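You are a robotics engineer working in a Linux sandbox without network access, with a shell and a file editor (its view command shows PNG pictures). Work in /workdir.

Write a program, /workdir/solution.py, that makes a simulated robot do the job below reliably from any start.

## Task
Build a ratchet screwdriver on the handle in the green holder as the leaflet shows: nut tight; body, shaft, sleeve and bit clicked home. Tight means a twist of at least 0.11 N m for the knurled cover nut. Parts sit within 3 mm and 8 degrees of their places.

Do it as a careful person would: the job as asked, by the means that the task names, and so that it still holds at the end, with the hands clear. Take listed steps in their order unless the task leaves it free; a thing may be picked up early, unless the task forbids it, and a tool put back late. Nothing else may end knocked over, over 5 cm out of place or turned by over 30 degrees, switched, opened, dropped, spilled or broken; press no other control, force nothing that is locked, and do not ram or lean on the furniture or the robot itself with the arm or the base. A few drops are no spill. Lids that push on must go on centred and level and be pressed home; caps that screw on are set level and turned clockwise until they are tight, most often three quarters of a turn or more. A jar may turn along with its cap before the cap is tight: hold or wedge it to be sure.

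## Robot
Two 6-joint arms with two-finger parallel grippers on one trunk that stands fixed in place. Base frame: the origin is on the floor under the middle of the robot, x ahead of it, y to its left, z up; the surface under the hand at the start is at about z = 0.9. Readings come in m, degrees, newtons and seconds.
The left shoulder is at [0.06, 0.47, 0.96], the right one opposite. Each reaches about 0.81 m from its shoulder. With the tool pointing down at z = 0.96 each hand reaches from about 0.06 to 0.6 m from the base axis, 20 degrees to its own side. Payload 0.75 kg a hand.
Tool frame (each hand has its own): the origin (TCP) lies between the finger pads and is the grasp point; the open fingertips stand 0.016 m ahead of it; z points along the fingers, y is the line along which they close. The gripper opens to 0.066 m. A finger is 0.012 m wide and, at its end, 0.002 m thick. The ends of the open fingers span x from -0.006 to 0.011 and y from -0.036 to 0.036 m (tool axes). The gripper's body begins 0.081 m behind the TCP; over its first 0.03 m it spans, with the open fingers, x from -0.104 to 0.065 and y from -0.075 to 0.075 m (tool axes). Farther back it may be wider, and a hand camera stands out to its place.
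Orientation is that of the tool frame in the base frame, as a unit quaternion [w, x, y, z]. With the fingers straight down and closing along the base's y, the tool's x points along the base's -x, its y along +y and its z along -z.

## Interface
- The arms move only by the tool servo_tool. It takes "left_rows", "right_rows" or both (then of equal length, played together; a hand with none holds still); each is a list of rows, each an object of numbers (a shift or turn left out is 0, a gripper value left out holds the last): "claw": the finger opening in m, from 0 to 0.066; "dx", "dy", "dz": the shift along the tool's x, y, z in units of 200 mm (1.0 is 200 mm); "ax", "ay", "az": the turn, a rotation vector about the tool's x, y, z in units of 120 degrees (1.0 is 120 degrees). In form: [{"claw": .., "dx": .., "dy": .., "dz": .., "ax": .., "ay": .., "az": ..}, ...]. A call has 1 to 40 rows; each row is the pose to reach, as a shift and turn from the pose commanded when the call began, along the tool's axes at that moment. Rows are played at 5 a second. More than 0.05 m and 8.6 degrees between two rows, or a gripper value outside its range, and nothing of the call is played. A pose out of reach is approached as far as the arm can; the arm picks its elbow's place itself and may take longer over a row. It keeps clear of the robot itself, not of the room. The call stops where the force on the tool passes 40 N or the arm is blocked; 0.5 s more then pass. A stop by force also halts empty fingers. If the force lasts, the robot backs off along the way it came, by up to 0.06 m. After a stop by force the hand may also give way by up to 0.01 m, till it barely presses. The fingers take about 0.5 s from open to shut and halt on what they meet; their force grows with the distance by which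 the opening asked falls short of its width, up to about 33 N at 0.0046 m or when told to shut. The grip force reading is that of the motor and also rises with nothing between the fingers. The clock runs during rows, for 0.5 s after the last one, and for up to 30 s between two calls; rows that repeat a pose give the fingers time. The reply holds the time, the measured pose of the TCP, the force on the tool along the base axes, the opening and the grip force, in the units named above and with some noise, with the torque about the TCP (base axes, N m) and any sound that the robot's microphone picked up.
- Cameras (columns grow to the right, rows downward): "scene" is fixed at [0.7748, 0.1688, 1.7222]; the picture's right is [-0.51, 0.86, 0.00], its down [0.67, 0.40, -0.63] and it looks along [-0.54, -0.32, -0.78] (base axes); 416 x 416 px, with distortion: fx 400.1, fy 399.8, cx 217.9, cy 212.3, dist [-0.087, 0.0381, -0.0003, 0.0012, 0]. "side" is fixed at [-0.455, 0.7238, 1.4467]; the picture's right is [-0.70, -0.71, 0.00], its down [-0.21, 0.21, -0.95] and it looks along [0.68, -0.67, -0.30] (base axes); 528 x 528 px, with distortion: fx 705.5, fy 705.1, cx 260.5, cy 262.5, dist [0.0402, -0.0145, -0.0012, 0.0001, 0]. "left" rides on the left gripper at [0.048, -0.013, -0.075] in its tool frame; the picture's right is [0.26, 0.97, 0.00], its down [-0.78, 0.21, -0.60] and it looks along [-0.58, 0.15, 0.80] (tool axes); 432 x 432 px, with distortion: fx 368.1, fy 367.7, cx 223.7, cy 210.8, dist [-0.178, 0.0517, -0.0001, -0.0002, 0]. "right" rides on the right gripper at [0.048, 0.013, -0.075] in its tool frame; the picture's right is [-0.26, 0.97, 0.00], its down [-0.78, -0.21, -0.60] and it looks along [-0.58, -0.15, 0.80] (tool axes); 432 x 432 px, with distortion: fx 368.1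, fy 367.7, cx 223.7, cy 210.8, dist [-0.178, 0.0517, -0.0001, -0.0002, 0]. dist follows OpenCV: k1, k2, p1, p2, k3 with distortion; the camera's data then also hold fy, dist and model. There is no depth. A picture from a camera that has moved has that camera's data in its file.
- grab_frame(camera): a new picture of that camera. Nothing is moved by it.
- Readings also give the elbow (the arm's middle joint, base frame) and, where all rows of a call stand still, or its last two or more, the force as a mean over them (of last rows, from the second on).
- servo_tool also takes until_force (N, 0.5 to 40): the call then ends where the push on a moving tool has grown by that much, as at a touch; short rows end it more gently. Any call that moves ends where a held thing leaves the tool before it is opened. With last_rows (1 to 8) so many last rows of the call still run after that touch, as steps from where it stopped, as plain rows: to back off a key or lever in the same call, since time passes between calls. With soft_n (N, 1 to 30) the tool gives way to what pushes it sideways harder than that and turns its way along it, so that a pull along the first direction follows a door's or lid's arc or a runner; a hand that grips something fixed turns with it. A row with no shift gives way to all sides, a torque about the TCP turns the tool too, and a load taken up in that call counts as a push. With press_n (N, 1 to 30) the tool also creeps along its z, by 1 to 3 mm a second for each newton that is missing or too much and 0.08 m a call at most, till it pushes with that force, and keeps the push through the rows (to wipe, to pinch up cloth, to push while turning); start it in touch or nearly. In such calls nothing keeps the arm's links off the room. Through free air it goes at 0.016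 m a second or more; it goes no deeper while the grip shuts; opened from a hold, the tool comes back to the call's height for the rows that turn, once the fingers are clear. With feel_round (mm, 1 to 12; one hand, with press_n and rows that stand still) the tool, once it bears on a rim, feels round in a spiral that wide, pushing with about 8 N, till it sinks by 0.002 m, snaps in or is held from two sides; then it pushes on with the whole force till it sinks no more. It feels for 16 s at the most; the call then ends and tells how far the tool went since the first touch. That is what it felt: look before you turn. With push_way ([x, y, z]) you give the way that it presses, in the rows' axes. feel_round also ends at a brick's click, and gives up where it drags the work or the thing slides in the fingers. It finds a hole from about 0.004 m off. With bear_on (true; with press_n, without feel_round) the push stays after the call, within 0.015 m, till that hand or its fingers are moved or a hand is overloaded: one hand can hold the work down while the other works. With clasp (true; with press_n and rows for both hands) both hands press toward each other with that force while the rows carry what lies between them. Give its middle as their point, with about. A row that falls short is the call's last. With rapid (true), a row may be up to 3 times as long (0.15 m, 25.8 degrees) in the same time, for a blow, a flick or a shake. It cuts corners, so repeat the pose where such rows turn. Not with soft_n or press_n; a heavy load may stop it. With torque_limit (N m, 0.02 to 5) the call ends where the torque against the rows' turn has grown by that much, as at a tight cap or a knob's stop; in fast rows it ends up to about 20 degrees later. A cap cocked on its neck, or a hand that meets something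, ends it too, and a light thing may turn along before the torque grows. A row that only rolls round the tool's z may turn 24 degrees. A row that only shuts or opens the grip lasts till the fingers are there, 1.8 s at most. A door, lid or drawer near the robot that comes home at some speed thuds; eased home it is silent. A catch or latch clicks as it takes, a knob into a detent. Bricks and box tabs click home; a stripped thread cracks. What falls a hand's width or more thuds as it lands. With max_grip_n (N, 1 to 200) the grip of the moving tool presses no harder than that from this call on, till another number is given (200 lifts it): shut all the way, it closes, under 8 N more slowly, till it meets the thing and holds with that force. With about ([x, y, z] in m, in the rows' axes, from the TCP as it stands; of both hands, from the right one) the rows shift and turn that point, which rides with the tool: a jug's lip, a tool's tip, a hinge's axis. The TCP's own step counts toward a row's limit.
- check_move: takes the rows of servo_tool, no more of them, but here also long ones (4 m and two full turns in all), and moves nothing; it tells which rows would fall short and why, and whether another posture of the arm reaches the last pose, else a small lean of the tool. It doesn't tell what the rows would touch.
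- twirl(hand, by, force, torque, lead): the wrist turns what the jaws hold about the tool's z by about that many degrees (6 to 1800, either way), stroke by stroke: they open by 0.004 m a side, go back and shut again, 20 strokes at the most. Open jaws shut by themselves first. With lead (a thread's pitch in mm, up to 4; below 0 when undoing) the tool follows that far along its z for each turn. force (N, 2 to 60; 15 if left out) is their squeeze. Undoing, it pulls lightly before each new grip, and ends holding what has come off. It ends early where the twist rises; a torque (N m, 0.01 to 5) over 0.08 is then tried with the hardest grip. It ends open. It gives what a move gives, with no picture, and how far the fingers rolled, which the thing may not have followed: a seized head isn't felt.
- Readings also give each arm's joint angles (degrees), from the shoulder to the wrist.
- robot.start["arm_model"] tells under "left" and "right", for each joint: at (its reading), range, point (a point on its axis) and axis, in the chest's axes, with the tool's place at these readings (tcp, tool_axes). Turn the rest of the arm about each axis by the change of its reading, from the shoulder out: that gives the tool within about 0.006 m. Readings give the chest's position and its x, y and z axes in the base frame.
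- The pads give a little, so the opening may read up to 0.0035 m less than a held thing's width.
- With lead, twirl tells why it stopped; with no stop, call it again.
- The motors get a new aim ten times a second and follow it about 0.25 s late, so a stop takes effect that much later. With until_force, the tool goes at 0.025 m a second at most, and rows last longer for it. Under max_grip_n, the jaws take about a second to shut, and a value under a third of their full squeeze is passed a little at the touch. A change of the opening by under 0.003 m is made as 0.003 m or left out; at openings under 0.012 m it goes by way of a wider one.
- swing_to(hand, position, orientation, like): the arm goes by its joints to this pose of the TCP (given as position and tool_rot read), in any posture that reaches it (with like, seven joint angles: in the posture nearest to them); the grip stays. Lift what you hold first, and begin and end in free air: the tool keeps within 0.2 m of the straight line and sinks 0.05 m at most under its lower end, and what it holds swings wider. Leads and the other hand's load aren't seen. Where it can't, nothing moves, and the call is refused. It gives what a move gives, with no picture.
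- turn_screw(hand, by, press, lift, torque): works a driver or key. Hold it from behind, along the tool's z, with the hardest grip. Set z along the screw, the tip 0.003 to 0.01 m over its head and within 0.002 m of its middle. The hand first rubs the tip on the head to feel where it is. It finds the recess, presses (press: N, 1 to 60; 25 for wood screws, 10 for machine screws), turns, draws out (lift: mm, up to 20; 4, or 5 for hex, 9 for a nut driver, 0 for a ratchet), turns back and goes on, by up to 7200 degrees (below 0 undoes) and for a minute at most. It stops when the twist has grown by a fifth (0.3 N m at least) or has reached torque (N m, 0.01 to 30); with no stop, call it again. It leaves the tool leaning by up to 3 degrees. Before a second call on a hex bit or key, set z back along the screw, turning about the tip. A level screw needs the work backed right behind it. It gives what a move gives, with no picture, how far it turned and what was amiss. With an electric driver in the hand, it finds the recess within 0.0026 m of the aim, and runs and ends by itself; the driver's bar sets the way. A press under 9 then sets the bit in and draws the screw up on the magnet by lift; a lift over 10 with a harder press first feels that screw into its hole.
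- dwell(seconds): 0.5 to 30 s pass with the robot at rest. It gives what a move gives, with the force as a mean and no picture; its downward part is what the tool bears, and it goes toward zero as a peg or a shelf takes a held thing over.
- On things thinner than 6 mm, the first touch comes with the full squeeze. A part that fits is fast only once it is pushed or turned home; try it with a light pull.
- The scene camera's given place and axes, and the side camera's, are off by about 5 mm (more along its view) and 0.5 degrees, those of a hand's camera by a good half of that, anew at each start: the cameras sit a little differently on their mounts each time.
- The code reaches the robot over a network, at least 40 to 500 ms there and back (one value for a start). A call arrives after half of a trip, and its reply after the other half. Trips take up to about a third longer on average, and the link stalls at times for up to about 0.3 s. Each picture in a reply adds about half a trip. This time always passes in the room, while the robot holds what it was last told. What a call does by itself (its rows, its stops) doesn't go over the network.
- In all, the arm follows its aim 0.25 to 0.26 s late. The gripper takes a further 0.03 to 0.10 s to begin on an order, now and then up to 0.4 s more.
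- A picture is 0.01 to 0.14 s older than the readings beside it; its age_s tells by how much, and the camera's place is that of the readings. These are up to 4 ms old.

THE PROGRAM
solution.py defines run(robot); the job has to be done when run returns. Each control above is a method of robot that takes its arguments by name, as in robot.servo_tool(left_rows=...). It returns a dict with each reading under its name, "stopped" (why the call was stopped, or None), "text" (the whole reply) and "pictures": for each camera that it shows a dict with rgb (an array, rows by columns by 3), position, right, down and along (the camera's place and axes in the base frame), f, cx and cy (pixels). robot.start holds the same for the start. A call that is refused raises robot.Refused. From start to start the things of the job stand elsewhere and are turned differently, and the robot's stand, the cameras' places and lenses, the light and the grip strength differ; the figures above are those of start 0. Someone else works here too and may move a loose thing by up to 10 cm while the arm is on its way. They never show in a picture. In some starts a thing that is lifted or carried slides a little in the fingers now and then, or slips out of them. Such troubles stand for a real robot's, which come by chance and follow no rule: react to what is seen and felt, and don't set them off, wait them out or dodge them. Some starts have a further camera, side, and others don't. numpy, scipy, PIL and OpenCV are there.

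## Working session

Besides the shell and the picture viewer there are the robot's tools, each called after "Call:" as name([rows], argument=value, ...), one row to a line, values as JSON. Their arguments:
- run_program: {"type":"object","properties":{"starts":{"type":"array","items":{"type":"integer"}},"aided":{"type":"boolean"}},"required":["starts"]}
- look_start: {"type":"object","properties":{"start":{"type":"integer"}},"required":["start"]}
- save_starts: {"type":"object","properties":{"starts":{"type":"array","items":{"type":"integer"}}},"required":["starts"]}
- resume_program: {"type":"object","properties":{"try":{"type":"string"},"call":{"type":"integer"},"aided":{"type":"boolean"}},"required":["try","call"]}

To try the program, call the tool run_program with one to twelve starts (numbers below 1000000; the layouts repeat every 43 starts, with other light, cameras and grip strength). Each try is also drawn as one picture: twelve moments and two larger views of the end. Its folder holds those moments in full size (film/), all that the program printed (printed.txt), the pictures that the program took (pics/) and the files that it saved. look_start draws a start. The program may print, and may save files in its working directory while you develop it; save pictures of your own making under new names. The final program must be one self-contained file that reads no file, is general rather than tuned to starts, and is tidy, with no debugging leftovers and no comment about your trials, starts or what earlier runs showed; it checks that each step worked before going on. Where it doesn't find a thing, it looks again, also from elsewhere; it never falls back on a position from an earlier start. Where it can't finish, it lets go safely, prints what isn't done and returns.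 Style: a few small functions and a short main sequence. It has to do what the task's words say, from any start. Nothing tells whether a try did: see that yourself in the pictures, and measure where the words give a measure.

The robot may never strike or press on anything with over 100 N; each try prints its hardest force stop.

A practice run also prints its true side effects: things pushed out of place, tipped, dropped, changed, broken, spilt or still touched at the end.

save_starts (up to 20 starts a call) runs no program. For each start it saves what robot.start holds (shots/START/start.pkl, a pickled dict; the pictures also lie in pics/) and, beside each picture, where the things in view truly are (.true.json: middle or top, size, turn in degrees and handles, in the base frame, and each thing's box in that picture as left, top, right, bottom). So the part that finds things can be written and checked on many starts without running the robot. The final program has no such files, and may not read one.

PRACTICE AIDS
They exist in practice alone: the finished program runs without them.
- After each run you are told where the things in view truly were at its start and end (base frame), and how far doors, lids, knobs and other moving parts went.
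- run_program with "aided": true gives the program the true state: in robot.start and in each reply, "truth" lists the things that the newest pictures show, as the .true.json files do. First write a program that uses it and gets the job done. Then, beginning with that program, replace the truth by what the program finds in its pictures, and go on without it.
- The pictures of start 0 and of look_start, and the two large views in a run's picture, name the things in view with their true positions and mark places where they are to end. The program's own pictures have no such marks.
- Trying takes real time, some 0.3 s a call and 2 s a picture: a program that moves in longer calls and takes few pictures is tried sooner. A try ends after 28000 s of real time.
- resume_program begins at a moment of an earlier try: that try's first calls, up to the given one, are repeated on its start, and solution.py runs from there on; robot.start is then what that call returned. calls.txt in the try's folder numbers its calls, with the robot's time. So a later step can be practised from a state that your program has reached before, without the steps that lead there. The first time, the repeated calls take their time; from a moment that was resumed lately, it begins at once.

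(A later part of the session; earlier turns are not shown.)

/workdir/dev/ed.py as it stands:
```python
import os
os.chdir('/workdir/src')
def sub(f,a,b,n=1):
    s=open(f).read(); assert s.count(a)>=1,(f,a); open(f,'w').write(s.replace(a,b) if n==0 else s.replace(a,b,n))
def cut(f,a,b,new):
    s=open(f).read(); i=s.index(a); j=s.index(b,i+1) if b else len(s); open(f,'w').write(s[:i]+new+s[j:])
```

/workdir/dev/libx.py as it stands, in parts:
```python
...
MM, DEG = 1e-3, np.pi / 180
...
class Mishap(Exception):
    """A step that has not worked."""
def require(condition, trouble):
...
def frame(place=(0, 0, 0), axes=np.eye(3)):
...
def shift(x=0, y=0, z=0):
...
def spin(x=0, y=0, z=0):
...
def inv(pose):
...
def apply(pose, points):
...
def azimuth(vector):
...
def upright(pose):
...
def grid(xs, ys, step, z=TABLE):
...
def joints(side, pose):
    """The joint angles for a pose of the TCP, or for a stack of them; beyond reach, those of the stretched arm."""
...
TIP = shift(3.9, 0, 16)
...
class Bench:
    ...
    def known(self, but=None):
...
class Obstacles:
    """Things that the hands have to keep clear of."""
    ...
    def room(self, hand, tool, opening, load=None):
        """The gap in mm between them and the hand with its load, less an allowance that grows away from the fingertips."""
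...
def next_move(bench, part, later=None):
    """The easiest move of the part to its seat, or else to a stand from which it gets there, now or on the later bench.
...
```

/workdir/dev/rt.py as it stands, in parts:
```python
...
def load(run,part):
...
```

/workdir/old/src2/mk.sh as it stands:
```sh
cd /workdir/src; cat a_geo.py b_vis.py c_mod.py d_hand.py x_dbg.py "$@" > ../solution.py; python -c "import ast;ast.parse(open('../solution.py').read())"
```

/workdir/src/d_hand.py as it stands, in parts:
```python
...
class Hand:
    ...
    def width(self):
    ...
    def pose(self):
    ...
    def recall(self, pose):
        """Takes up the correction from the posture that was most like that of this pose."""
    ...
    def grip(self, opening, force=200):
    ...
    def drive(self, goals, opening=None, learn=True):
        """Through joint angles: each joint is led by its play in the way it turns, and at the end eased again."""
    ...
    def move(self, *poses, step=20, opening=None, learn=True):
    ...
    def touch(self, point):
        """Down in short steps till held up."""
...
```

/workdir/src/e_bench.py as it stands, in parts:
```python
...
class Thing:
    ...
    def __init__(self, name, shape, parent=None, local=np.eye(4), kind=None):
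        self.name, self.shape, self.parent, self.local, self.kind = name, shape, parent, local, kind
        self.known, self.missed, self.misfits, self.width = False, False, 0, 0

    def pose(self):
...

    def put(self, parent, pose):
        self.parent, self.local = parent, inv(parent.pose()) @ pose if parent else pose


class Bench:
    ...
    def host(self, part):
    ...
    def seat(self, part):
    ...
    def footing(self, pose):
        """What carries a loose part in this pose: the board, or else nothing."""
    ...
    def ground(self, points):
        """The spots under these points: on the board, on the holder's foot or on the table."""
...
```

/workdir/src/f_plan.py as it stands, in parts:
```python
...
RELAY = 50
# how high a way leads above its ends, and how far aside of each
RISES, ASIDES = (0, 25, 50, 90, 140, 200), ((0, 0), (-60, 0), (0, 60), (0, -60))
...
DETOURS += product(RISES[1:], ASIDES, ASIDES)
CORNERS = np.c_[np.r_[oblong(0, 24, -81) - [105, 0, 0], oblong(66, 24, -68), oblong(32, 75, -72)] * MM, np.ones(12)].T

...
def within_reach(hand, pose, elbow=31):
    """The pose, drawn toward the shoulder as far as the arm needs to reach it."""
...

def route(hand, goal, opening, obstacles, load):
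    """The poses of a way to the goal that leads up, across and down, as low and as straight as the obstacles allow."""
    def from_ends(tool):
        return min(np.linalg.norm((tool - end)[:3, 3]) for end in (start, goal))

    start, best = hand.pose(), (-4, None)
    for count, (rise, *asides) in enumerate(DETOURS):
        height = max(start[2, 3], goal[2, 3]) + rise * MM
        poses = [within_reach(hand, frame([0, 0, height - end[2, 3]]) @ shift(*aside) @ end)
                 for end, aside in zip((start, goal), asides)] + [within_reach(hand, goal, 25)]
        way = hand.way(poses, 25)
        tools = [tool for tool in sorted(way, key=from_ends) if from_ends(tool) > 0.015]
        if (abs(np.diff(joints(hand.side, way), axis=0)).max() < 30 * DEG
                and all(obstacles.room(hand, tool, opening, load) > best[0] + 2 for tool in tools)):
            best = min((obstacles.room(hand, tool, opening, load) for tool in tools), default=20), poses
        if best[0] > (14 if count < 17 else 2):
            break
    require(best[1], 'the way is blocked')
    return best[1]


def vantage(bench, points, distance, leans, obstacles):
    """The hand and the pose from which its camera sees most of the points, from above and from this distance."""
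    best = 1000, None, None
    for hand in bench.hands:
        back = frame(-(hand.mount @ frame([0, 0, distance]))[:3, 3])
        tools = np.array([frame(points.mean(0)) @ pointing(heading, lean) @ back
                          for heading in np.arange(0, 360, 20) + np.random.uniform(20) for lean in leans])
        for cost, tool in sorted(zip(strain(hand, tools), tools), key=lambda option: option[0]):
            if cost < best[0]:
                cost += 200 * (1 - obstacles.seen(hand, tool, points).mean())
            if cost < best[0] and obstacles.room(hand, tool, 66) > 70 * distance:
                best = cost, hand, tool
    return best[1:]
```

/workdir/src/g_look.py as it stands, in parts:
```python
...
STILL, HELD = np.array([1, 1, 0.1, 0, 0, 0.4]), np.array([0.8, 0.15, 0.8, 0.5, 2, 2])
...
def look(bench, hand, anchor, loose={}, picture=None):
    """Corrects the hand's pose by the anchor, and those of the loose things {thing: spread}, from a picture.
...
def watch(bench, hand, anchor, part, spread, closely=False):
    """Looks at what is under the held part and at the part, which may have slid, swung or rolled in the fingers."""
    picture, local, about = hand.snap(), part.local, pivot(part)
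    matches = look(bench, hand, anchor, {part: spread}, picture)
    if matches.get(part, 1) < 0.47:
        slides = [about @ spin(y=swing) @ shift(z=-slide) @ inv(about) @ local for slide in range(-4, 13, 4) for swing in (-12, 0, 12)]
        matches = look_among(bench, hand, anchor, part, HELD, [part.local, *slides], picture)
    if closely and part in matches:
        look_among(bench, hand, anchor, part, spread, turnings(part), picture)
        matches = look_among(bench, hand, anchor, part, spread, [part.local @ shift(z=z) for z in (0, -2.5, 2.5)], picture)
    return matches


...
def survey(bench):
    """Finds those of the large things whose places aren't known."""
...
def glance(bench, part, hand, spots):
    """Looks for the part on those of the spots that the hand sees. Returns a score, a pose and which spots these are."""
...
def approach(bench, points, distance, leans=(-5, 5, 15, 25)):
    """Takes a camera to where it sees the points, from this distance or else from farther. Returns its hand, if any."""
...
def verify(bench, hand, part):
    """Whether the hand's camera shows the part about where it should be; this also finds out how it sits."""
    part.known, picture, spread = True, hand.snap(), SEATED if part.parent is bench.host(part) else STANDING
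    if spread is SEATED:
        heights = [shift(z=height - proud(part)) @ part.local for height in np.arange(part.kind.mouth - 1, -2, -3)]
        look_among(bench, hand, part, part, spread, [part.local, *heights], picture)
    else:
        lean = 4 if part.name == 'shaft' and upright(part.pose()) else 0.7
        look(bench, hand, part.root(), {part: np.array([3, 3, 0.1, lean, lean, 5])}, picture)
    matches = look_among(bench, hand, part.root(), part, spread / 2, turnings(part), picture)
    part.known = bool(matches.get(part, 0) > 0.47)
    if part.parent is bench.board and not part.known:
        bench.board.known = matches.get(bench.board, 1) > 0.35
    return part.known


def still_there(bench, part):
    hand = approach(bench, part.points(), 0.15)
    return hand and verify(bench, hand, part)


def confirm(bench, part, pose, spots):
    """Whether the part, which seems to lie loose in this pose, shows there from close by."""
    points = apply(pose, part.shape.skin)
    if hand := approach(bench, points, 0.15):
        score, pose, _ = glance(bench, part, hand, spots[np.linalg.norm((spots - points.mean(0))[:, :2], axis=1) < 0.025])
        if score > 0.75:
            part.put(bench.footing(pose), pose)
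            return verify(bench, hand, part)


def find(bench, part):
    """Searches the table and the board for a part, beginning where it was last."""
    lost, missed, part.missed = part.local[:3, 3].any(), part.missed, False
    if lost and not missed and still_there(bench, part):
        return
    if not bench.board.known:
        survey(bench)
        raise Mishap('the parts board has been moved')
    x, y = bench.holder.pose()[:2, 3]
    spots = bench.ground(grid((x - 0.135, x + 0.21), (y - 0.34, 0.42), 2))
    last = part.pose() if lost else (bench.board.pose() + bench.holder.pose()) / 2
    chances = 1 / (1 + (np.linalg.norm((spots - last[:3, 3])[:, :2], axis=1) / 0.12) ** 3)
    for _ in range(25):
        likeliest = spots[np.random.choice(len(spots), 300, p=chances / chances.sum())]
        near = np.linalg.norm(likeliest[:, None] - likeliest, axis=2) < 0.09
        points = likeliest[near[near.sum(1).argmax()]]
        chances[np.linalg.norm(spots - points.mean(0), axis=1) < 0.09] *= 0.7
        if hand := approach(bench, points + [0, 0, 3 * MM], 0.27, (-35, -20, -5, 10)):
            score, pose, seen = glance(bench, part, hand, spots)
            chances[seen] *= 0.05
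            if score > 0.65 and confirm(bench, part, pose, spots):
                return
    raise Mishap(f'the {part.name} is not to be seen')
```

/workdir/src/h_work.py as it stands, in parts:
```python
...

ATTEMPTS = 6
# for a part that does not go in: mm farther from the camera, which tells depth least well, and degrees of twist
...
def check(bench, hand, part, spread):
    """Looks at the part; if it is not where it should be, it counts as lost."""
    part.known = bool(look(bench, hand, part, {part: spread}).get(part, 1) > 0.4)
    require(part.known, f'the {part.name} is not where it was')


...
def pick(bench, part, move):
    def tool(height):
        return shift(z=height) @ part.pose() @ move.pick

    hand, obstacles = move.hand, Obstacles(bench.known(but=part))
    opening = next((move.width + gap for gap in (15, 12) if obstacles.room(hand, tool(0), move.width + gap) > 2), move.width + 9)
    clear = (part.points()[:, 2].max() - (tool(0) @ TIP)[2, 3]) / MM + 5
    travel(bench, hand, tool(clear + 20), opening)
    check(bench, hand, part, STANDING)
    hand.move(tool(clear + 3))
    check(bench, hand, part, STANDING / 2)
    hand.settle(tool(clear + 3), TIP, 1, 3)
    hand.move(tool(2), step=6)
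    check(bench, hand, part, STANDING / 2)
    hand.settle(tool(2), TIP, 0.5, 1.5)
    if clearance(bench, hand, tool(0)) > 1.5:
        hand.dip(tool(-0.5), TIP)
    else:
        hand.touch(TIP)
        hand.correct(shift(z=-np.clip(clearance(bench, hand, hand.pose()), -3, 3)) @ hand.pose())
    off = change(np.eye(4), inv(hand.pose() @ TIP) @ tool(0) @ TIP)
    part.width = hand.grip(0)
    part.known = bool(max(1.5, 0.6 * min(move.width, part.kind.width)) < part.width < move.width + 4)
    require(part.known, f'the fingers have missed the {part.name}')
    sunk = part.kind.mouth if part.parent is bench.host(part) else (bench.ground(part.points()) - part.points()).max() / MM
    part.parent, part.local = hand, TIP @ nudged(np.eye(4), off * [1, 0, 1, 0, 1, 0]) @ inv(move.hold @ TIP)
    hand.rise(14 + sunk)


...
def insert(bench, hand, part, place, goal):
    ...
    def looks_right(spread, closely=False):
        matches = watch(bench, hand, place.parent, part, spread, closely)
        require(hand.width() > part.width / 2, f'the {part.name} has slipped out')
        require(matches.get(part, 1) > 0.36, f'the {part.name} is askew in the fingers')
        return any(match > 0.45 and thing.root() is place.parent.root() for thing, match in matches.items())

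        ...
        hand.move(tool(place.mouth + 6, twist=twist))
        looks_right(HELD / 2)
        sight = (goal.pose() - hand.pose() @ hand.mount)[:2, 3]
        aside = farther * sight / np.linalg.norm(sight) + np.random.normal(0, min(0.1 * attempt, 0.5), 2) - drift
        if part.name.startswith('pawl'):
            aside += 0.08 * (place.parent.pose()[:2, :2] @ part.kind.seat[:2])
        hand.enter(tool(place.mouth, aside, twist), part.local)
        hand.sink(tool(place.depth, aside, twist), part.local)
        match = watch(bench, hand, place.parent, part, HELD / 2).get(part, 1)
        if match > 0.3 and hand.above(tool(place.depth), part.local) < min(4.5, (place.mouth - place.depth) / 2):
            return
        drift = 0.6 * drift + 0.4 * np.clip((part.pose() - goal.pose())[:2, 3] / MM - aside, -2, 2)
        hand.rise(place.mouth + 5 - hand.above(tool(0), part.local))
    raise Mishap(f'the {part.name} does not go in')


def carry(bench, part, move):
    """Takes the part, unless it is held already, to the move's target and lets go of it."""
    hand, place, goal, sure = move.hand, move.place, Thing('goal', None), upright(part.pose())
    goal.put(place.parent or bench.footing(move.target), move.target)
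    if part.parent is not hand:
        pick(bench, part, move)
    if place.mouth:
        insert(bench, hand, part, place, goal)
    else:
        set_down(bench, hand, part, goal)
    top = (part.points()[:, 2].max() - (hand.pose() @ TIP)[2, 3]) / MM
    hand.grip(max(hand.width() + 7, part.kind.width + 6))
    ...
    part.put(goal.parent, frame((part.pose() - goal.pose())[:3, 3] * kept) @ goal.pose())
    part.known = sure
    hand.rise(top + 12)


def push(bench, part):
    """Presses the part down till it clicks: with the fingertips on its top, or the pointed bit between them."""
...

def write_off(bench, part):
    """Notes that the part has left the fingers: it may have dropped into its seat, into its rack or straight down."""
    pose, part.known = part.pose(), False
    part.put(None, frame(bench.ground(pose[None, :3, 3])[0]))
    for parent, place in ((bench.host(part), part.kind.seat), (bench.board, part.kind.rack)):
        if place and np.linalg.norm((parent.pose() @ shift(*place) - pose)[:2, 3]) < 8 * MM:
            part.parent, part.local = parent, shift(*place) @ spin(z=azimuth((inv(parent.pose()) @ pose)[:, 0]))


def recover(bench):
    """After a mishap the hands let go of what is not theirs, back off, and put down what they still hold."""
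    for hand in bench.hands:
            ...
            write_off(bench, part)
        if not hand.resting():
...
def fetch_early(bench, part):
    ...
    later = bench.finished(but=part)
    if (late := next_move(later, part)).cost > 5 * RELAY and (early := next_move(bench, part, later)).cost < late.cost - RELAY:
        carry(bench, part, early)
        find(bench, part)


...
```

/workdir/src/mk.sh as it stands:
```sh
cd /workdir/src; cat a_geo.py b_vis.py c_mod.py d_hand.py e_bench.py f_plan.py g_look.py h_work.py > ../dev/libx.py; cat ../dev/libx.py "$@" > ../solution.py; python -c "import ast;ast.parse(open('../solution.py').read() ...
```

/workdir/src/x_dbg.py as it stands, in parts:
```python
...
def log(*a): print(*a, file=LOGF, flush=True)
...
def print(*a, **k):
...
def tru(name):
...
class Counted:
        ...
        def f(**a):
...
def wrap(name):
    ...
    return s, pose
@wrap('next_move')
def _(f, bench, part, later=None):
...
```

View /workdir/v/a.png

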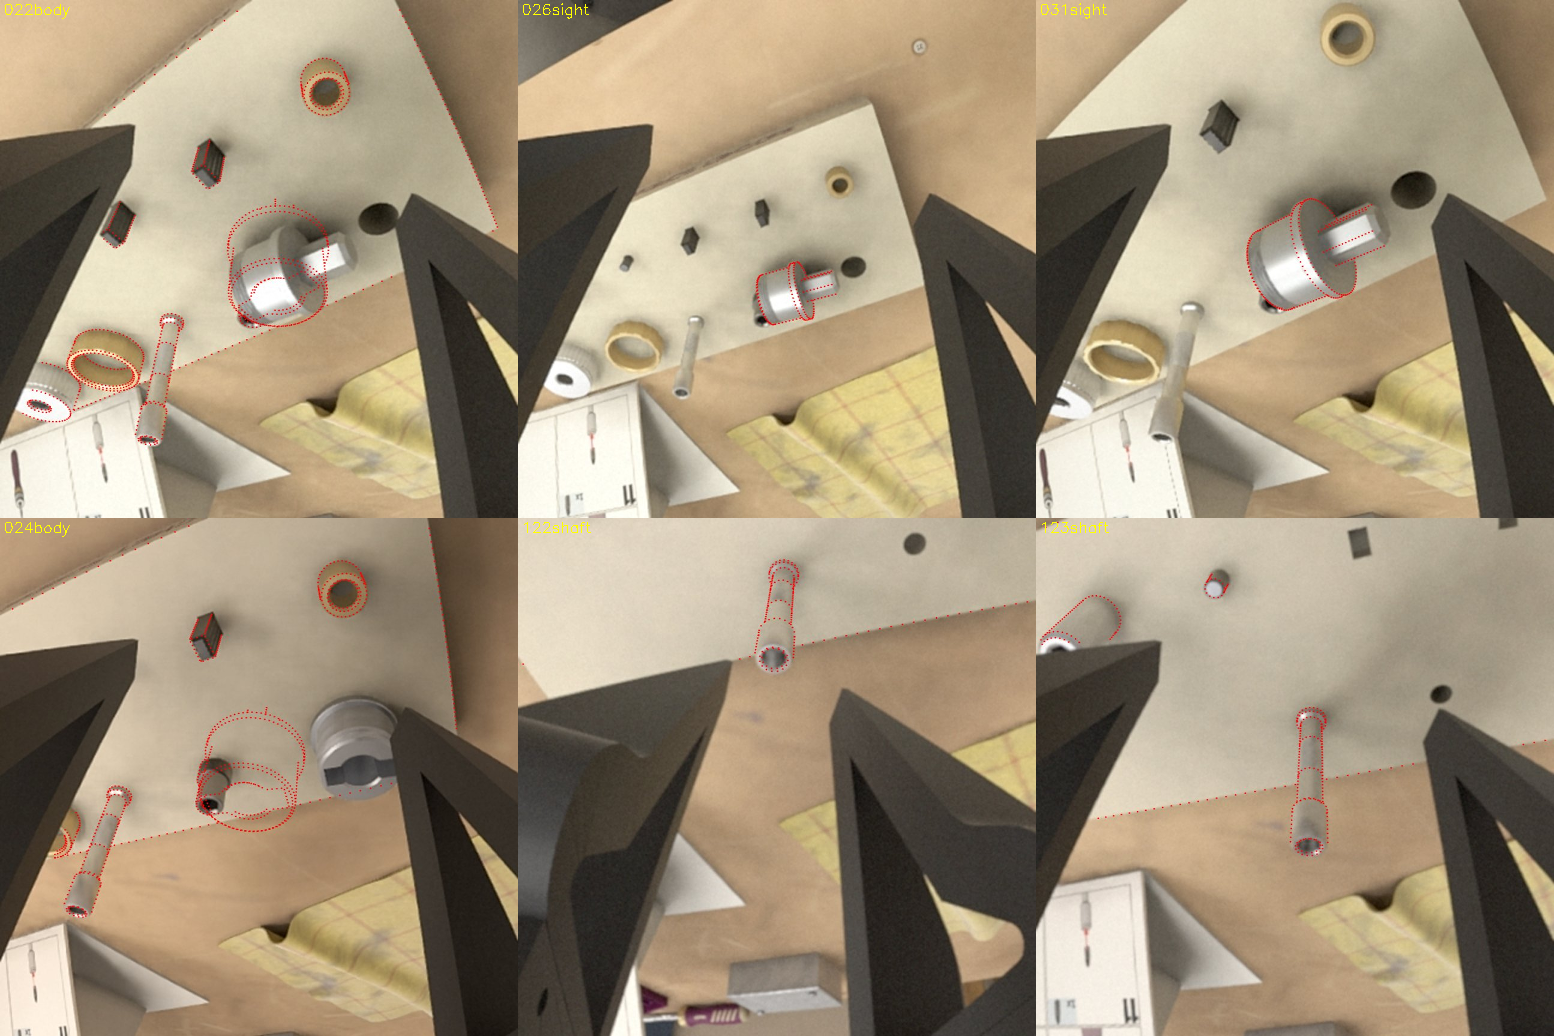

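```bash
cd /workdir; for s in 3 14 15; do grep -B3 -A4 "bush is not where" runs/036_start$s/log.txt | cut -c1-170 | sed 's/ T \[/ [/'; done; for s in 6 11; do echo == $s; grep -B7 -A1 "missed the bit" runs/036_start$s/log.txt | cut -c1-170 | sed 's/ T \[/ [/'; done; echo; grep -B3 -A12 "held thing left" runs/036_start16/log.txt | cut -c1-150 | sed 's/ T \[/ [/' | head -20
```

```text
MOUNT bush call 100 clock 229.3 real 258
 plan bush left cost 70 lean 10 10 w14 to table up [0.332, 0.006, 0.925] [-43, 2, 110, 0, 58, 2] [-58, 32, 65, -5, 74, 28] 17s
   look 35 l d4.0 [1.0 -0.5 -0.5 0.2 -0.3 0.6] 0.36/0.37  bush:0.02 [0.1 -0.2 0.0 0.1 -0.0 -0.0] [0.365, 0.193] y-135 t0 z0.925
!! the bush is not where it was call 104
 recover [None, None] [21.4, 28.6]
MOUNT bush call 107 clock 254.0 real 289
 find bush
   look 36 l d1.4 [0.8 2.4 0.5 -0.6 0.4 -0.8] 0.60/0.64 board:0.93 bush:0.19 [22.8 -8.8 0.0 0.6 -0.1 0.2] [0.365, 0.193] y-135 t0 z0.925
MOUNT bush call 97 clock 242.0 real 267
 plan bush left cost 78 lean 10 10 w14 to table up [0.358, 0.032, 0.925] [-45, 17, 90, -1, 64, 7] [-54, 31, 67, -5, 73, 32] 29s
   look 33 l d3.5 [0.3 -1.3 -0.9 -1.2 0.1 -0.6] 0.45/0.45  bush:0.01 [-0.7 -0.8 -0.0 0.0 -0.0 0.0] [0.417, 0.09] y-112 t0 z0.925
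!! the bush is not where it was call 101
 recover [None, None] [20.7, 28.5]
MOUNT bush call 104 clock 270.1 real 310
 find bush
   look 34 l d1.3 [-0.2 -0.5 1.5 0.0 0.5 0.0] 0.62/0.62 board:0.92 bush:0.02 [-0.4 0.5 -0.0 0.0 -0.0 0.0] [0.417, 0.09] y-112 t0 z0.925
  release [0.5 -0.4 -0.3 0.5 0.3 -0.0] F[-2.4, 3.2, 1.6] w13.3
 plan bush right cost 12 lean 10 10 w14 to body up [0.418, -0.225, 1.019] [60, 35, 65, 0, 70, 0] [37, 9, 82, -6, 80, 38] 2s
   look 41 r d4.0 [-0.3 0.1 0.1 0.1 -0.1 0.1] 0.52  bush:0.09 [0.7 0.4 0.0 0.0 0.1 0.0] [0.32, -0.045] y-88 t0 z0.9
!! the bush is not where it was call 139
 recover [None, None] [28.6, 20.4]
MOUNT bush call 142 clock 351.1 real 448
 find bush
   look 42 l d1.5 [-0.2 -0.3 0.0 0.2 -0.0 -0.0] 0.62  bush:0.05 [0.5 -0.1 -0.0 -0.0 0.0 0.0] [0.32, -0.045] y-88 t0 z0.9
== 6
   look 150 r d0.9 [0.2 -0.1 0.1 -0.0 -0.0 -0.0] 0.85  sleeve:0.84 [0.1 -0.0 -0.2 0.0 -0.1 -0.0] [0.423, -0.22] y-92 t0 z1.103
DONE sleeve yaw -2 [0.423, -0.22] y-92 t0 z1.103
MOUNT bit call 719 clock 1664.0 real 1345
 plan bit right cost 232 lean -16 -16 w8 to table  [0.351, -0.113, 0.903] [43, 43, 53, -13, 75, -50] [50, 36, 66, 5, 94, 90] 19s
   look 151 r d4.0 [-0.3 0.8 -1.2 0.1 -0.3 -0.1] 0.56  bit:0.60 [-0.1 -0.0 0.0 -0.0 0.1 1.1] [0.514, -0.12] y6 t90 z0.9
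   look 152 r d0.8 [0.0 0.2 0.1 0.0 -0.0 -0.0] 0.49/0.48  bit:0.52 [-0.0 -0.1 -0.0 0.0 0.1 0.2] [0.514, -0.12] y6 t90 z0.9
   look 153 r d0.6 [0.1 -0.1 0.1 -0.0 -0.0 -0.0] 0.54  bit:0.57 [-0.0 0.1 -0.0 0.0 0.0 0.0] [0.514, -0.12] y6 t90 z0.9
!! the fingers have missed the bit call 734
 recover [None, None] [0.0, 16.7]
== 11
   look 142 r d1.0 [0.1 -0.3 -0.2 -0.1 -0.0 -0.1] 0.80  sleeve:0.78 [0.0 -0.1 -0.6 0.1 -0.1 0.0] [0.423, -0.22] y-91 t0 z1.103
DONE sleeve yaw -2 [0.423, -0.22] y-91 t0 z1.103
MOUNT bit call 678 clock 1493.5 real 1209
 plan bit right cost 230 lean -16 -16 w8 to table  [0.43, -0.083, 0.928] [44, 41, 57, -15, 87, -2] [52, 30, 71, -11, 67, -64] 16s
   look 143 r d4.0 [-2.8 -0.5 1.5 -0.2 -1.1 0.2] 0.65  bit:0.62 [0.2 -0.0 -0.0 0.0 0.5 -0.2] [0.466, -0.156] y138 t90 z0.9
   look 144 r d0.7 [0.1 -0.0 -0.2 -0.0 -0.0 -0.0] 0.66  bit:0.62 [0.0 0.1 0.0 0.1 0.0 0.5] [0.466, -0.156] y138 t90 z0.9
   look 145 r d0.7 [0.3 0.0 -0.2 -0.0 -0.0 -0.0] 0.67  bit:0.62 [-0.1 0.0 0.0 0.1 -0.0 0.5] [0.466, -0.156] y138 t90 z0.9
!! the fingers have missed the bit call 691
 recover [None, None] [0.0, 17.0]

   look 83 r d0.8 [0.3 0.1 -0.1 0.1 -0.0 0.1] 0.61  collar:0.60 [0.1 0.0 -0.0 0.2 0.0 0.0] [0.452, 0.057] y-91 t0 z0.925
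   look 84 r d0.7 [0.4 0.1 -0.2 -0.1 0.0 -0.0] 0.61  collar:0.61 [0.1 0.0 -0.1 0.0 0.0 0.0] [0.452, 0.057] y-91 t0 z0.925
  picked F[-5.5, -6.3, -3.1] w37.6
     < 376 stopped in row 8 (right hand): the held thing left the tool; the commanded pose is now the measured one
!! stopped in row 8 (right hand): the held thing left the tool; the commanded pose is now the measured one call 376
 recover ['collar', None] [0.0, 16.7]
MOUNT collar call 380 clock 920.9 real 735
 find collar
   look 85 r d3.4 [-0.7 1.7 -2.0 0.3 0.0 0.4] 0.52  collar:0.61 [-7.6 5.7 -0.1 -0.5 0.4 -0.0] [0.422, 0.028] y-79 t0 z0.925
   look 86 r d0.5 [-0.1 -0.0 0.0 0.0 -0.0 -0.0] 0.55  collar:0.64 [0.1 0.0 -0.0 0.1 -0.1 -0.0] [0.422, 0.028] y-79 t0 z0.925
    among 64 [0.1 0.0 -0.1 0.2 -0.2 0.0] yaw -0
 found [0.417 0.026 0.925] [0.422, 0.028] y-79 t0 z0.925
 plan collar right cost 63 lean 35 35 w38 to body up [0.42, -0.173, 1.018] [64, 44, 50, -33, 72, 71] [50, 5, 95, -30, 59, 59] 9s
   look 87 r d4.0 [0.6 -1.4 -0.5 0.3 0.7 -1.1] 0.50  collar:0.64 [0.1 -0.4 0.2 0.1 0.4 -0.0] [0.422, 0.028] y-79 t0 z0.925
   look 88 r d0.9 [-0.5 0.2 -0.1 0.1 -0.6 0.4] 0.59  collar:0.67 [-0.2 -0.1 0.0 0.2 -0.3 -0.0] [0.422, 0.028] y-79 t0 z0.925
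   look 89 r d0.7 [0.3 0.0 -0.2 0.1 -0.0 0.0] 0.63  collar:0.67 [-0.2 0.0 0.0 -0.0 0.1 0.0] [0.422, 0.028] y-79 t0 z0.925
  picked F[2.6, 5.8, 1.8] w37.6
```

```bash
cd /workdir/dev; cat > t8.py <<'E'
from rt import *
import time
b=load('036_start15','bit'); part=b.parts[-1]
print(part.pose()[:3,3],azimuth(part.pose()[:,2]),b.holder.pose()[:3,3],b.leaflet.pose()[:3,3])
t0=time.time(); m=next_move(b,part); print(m.cost,m.width,m.target[:3,3],upright(m.target),time.time()-t0)
h=m.hand; tool=part.pose()@m.pick
for name,ob in [('all',Obstacles(b.known(but=part)))]+[(t.name,Obstacles([t])) for t in (b.leaflet,b.holder,b.handle,b.parts[5],b.parts[9],part)]:
    print(name,[round(float(ob.room(h,shift(z=z)@tool,m.width+9))) for z in range(0,260,15)])
print(h.pose()[:3,3],h.width(),Obstacles(b.known()).room(h,h.pose(),22))
E
python t8.py; cd ..;  sed -n '/MOUNT bit/,$p' runs/036_start15/log.txt | head -8 | cut -c1-170
```

```text
[ 0.51039881 -0.17076477  0.90312905] -174.41394030746937 [ 0.41835313 -0.22525234  0.89989922] [ 0.6235094  -0.27853781  0.9       ]
227.9765594508212 7.5 [ 0.39552373 -0.00294224  0.92820141] False 8.10860800743103
all [0, 0, 4, 7, 9, 9, 9, 13, 16, 19, 18, 19, 18, 107, 114, 122, 130, 137]
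leaflet [0, 15, 24, 31, 39, 46, 54, 62, 69, 77, 84, 92, 99, 107, 114, 122, 130, 137]
holder [0, 15, 25, 35, 41, 47, 52, 57, 62, 72, 87, 102, 117, 132, 145, 156, 167, 177]
handle [0, 10, 14, 12, 12, 75, 90, 105, 120, 135, 150, 165, 180, 195, 209, 219, 230, 241]
collar [0, 5, 8, 12, 9, 11, 90, 105, 120, 135, 150, 165, 180, 195, 209, 219, 230, 241]
sleeve [0, 6, 6, 9, 12, 10, 10, 13, 16, 19, 18, 19, 18, 195, 209, 219, 230, 241]
bit [0, 8, 20, 45, 60, 75, 90, 105, 120, 135, 150, 165, 180, 195, 209, 219, 230, 241]
[ 0.42203024 -0.22173765  1.16900777] 0.0 14.618378443148668
MOUNT bit call 656 clock 1354.1 real 1198
 plan bit right cost 228 lean 21 21 w8 to table  [0.396, -0.003, 0.928] [42, 36, 67, -22, 75, 40] [57, 30, 72, -9, 59, -22] 22s
!! the way is blocked call 656
 recover [None, None] [0.0, 16.7]
MOUNT bit call 659 clock 1368.2 real 1227
 plan bit right cost 228 lean 21 21 w8 to table  [0.396, -0.003, 0.928] [42, 36, 67, -22, 75, 40] [57, 30, 72, -9, 59, -22] 25s
!! the way is blocked call 659
 recover [None, None] [6.1, 16.7]
```

```bash
cd /workdir/src; PYTHONPATH=../dev python - <<'E'
from ed import *
cut('f_plan.py','# how high a way leads','CORNERS =','')
cut('f_plan.py','def route(','def vantage(','''def detours(ends):
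    """Pairs of poses by which a way may lead: ever higher above its ends and nearer to the robot, and then anywhere."""
    top = max(end[2, 3] for end in ends)
    for rise, back in sorted(product((0, 25, 50, 90, 140, 200), (0, 60, 130)), key=sum):
        yield [shift(-back, 0, rise + (top - end[2, 3]) / MM) @ end for end in ends]
    for _ in range(400):
        yield [shift(*np.random.uniform((-130, -130, 0), (30, 130, 200))) @ end for end in ends]


def route(hand, goal, opening, obstacles, load):
    """The poses of a way to the goal that leads up, across and down, as low and as straight as the obstacles allow."""
    def from_ends(tool):
        return min(np.linalg.norm((tool - end)[:3, 3]) for end in ends)

    ends, best = (hand.pose(), goal), (-4, None)
    for count, detour in enumerate(detours(ends)):
        poses = [within_reach(hand, pose) for pose in detour] + [within_reach(hand, goal, 25)]
        way = hand.way(poses, 25)
        tools = [tool for tool in sorted(way, key=from_ends) if from_ends(tool) > 0.015]
        if (abs(np.diff(joints(hand.side, way), axis=0)).max() < 30 * DEG
                and all(obstacles.room(hand, tool, opening, load) > best[0] + 2 for tool in tools)):
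            best = min((obstacles.room(hand, tool, opening, load) for tool in tools), default=20), poses
        if best[0] > (14 if count < 17 else 2):
            break
    require(best[1], 'the way is blocked')
    return best[1]


''')
sub('e_bench.py','''        self.known, self.missed, self.misfits, self.width = False, False, 0, 0
''','''        self.known, self.missed, self.misfits, self.width, self.leeway = False, False, 0, 0, 0
''')
sub('e_bench.py','''    def put(self, parent, pose):''','''    def shown(self, matches, least, unseen=True):
        """Whether its edges are matched this well; less is asked of one that has proved hard to see."""
        return bool(matches[self] > least - min(self.leeway, 0.15)) if self in matches else unseen

    def put(self, parent, pose):''')
sub('g_look.py','if matches.get(part, 1) < 0.47:','if not part.shown(matches, 0.47):')
sub('g_look.py','part.known = bool(matches.get(part, 0) > 0.47)','part.known = part.shown(matches, 0.47, unseen=False)')
sub('g_look.py','bench.board.known = matches.get(bench.board, 1) > 0.35','bench.board.known = bench.board.shown(matches, 0.35)')
sub('h_work.py','part.known = bool(look(bench, hand, part, {part: spread}).get(part, 1) > 0.4)','part.known = part.shown(look(bench, hand, part, {part: spread}), 0.4)')
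sub('h_work.py','require(matches.get(part, 1) > 0.36,','require(part.shown(matches, 0.36),')
sub('h_work.py','''        match = watch(bench, hand, place.parent, part, HELD / 2).get(part, 1)
        if match > 0.3 and hand''','''        straight = part.shown(watch(bench, hand, place.parent, part, HELD / 2), 0.3)
        if straight and hand''')
cut('g_look.py','def still_there(',None,'''def still_there(bench, part):
    """Whether the part is where it was last, unless the fingers have missed it there, or else in its rack."""
    last, missed, part.missed = (part.parent, part.local), part.missed, False
    for part.parent, part.local in [last] * (not missed) + [(bench.board, shift(*rack)) for rack in [part.kind.rack] if rack]:
        if (hand := approach(bench, part.points(), 0.15)) and verify(bench, hand, part):
            return True
    part.parent, part.local = last


def convincing(part):
    """The score at which a find counts; small parts are more easily mistaken."""
    return (0.75 if part.kind.height * part.kind.width < 300 else 0.55) - min(part.leeway, 0.1)


def confirm(bench, part, pose, spots):
    """Whether the part, which seems to lie loose in this pose, shows there from close by."""
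    points = apply(pose, part.shape.skin)
    if hand := approach(bench, points, 0.15):
        score, pose, _ = glance(bench, part, hand, spots[np.linalg.norm((spots - points.mean(0))[:, :2], axis=1) < 0.025])
        if score > convincing(part):
            part.put(bench.footing(pose), pose)
            return verify(bench, hand, part)


def comb(bench, part, last):
    """Whether the part is found on the table or the board, by a search that spreads from this point."""
    x, y = bench.holder.pose()[:2, 3]
    spots = bench.ground(grid((x - 0.135, x + 0.21), (y - 0.34, 0.42), 2))
    chances = 1 / (1 + (np.linalg.norm((spots - last)[:, :2], axis=1) / 0.12) ** 3)
    for _ in range(25):
        likeliest = spots[np.random.choice(len(spots), 300, p=chances / chances.sum())]
        near = np.linalg.norm(likeliest[:, None] - likeliest, axis=2) < 0.09
        points = likeliest[near[near.sum(1).argmax()]]
        chances[np.linalg.norm(spots - points.mean(0), axis=1) < 0.09] *= 0.7
        if hand := approach(bench, points + [0, 0, 3 * MM], 0.27, (-35, -20, -5, 10)):
            score, pose, seen = glance(bench, part, hand, spots)
            chances[seen] *= 0.05
            if score > convincing(part) - 0.1 and confirm(bench, part, pose, spots):
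                return True


def find(bench, part):
    """Looks for a part, beginning where it was last."""
    lost = part.local[:3, 3].any()
    if lost and still_there(bench, part):
        part.leeway += 0.05
    elif not bench.board.known:
        survey(bench)
        raise Mishap('the parts board has been moved')
    elif not comb(bench, part, (part.pose() if lost else (bench.board.pose() + bench.holder.pose()) / 2)[:3, 3]):
        part.leeway += 0.05
        raise Mishap(f'the {part.name} is not to be seen')
''')
cut('h_work.py','def write_off(','def recover(','''def write_off(bench, part):
    """Notes that the part has left the fingers: it will have dropped into its seat or straight down."""
    pose, seat, part.known = part.pose(), bench.seat(part), False
    if np.linalg.norm((seat - pose)[:2, 3]) < 10 * MM:
        part.put(bench.host(part), seat @ spin(z=azimuth((inv(seat) @ pose)[:, 0])))
    else:
        pose = frame(bench.ground(pose[None, :3, 3])[0])
        part.put(bench.footing(pose), pose)


''')
sub('h_work.py','''        hand.touch(TIP)
''','''        for opening in (opening, move.width + 3):
            hand.grip(opening)
            hand.touch(TIP)
''')
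sub('h_work.py','.cost > 5 * RELAY and (early := next_move(bench, part, later)).cost < late.cost - RELAY:','.cost > 4 * RELAY and (early := next_move(bench, part, later)).cost < late.cost + 20:')
sub('h_work.py','ATTEMPTS = 6','ATTEMPTS = 8')
sub('x_dbg.py',"@wrap('next_move')","""@wrap('glance')
def _(f, bench, part, hand, spots):
    r = f(bench, part, hand, spots); log('  glance', part.name, '%.2f' % r[0], r[1] is not None and apply(r[1], part.shape.skin).mean(0).round(3).tolist(), 'T', tru(part.name)); return r
@wrap('next_move')""")
E
cat > x_drop.py <<'E'


DROP = dict(todo=None)
@wrap('fly')
def _(f, bench, hand, goal, opening):
    load = bench.load(hand)
    if DROP['todo'] is None:
        rng = np.random.default_rng(); k = rng.integers(3); DROP['todo'] = {p.name for p in bench.parts[k::3]}; log('DROPS', DROP['todo'])
    if not load or load.name not in DROP['todo']:
        return f(bench, hand, goal, opening)
    DROP['todo'].remove(load.name); hand.recall(goal)
    way = hand.way(route(hand, goal, hand.width(), Obstacles(bench.known(but=load)), load), 20)
    k = int(np.random.uniform(1, min(len(way), 9)))
    hand.drive(joints(hand.side, way[:k]) - hand.offsets)
    hand.drive(joints(hand.side, way[k:k + 2]) - hand.offsets, hand.width() + 14)
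    log('DROPPED', load.name, 'row', k, 'of', len(way), load.pose()[:3, 3].round(3)); hand.grip(0)
    raise Mishap('test drop')
E
sh mk.sh x_dbg.py; cd ../dev; cat >> t8.py <<'E'
for k in range(3):
    t0=time.time(); r=route(h,shift(z=30)@tool,m.width+9,Obstacles(b.known()),None); print([p[:3,3].round(3) for p in r],time.time()-t0)
E
python t8.py | tail -3
```

```text
[array([ 0.338, -0.103,  1.196]), array([ 0.475, -0.13 ,  1.04 ]), array([ 0.499, -0.167,  0.949])] 2.18972110748291
[array([ 0.305, -0.155,  1.219]), array([ 0.488, -0.158,  1.075]), array([ 0.499, -0.167,  0.949])] 0.5976183414459229
[array([ 0.357, -0.111,  1.17 ]), array([ 0.492, -0.131,  1.024]), array([ 0.499, -0.167,  0.949])] 0.7868671417236328
```

```bash
cd /workdir/src; PYTHONPATH=../dev python - <<'E'
from ed import *
sub('h_work.py','''    part.known = sure
    hand.rise(top + 12)
''','''    hand.rise(top + 12)
    if not sure:
        part.known = still_there(bench, part)
''')
sub('g_look.py','''    part.parent, part.local = last

''','''    part.parent, part.local = last
    return False

''')
sub('h_work.py','''        carry(bench, part, early)
        find(bench, part)
''','''        carry(bench, part, early)
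        require(part.known, f'the {part.name} is not where it was put')
''')
E
sh mk.sh x_dbg.py x_drop.py
```

```text
(no output)
```

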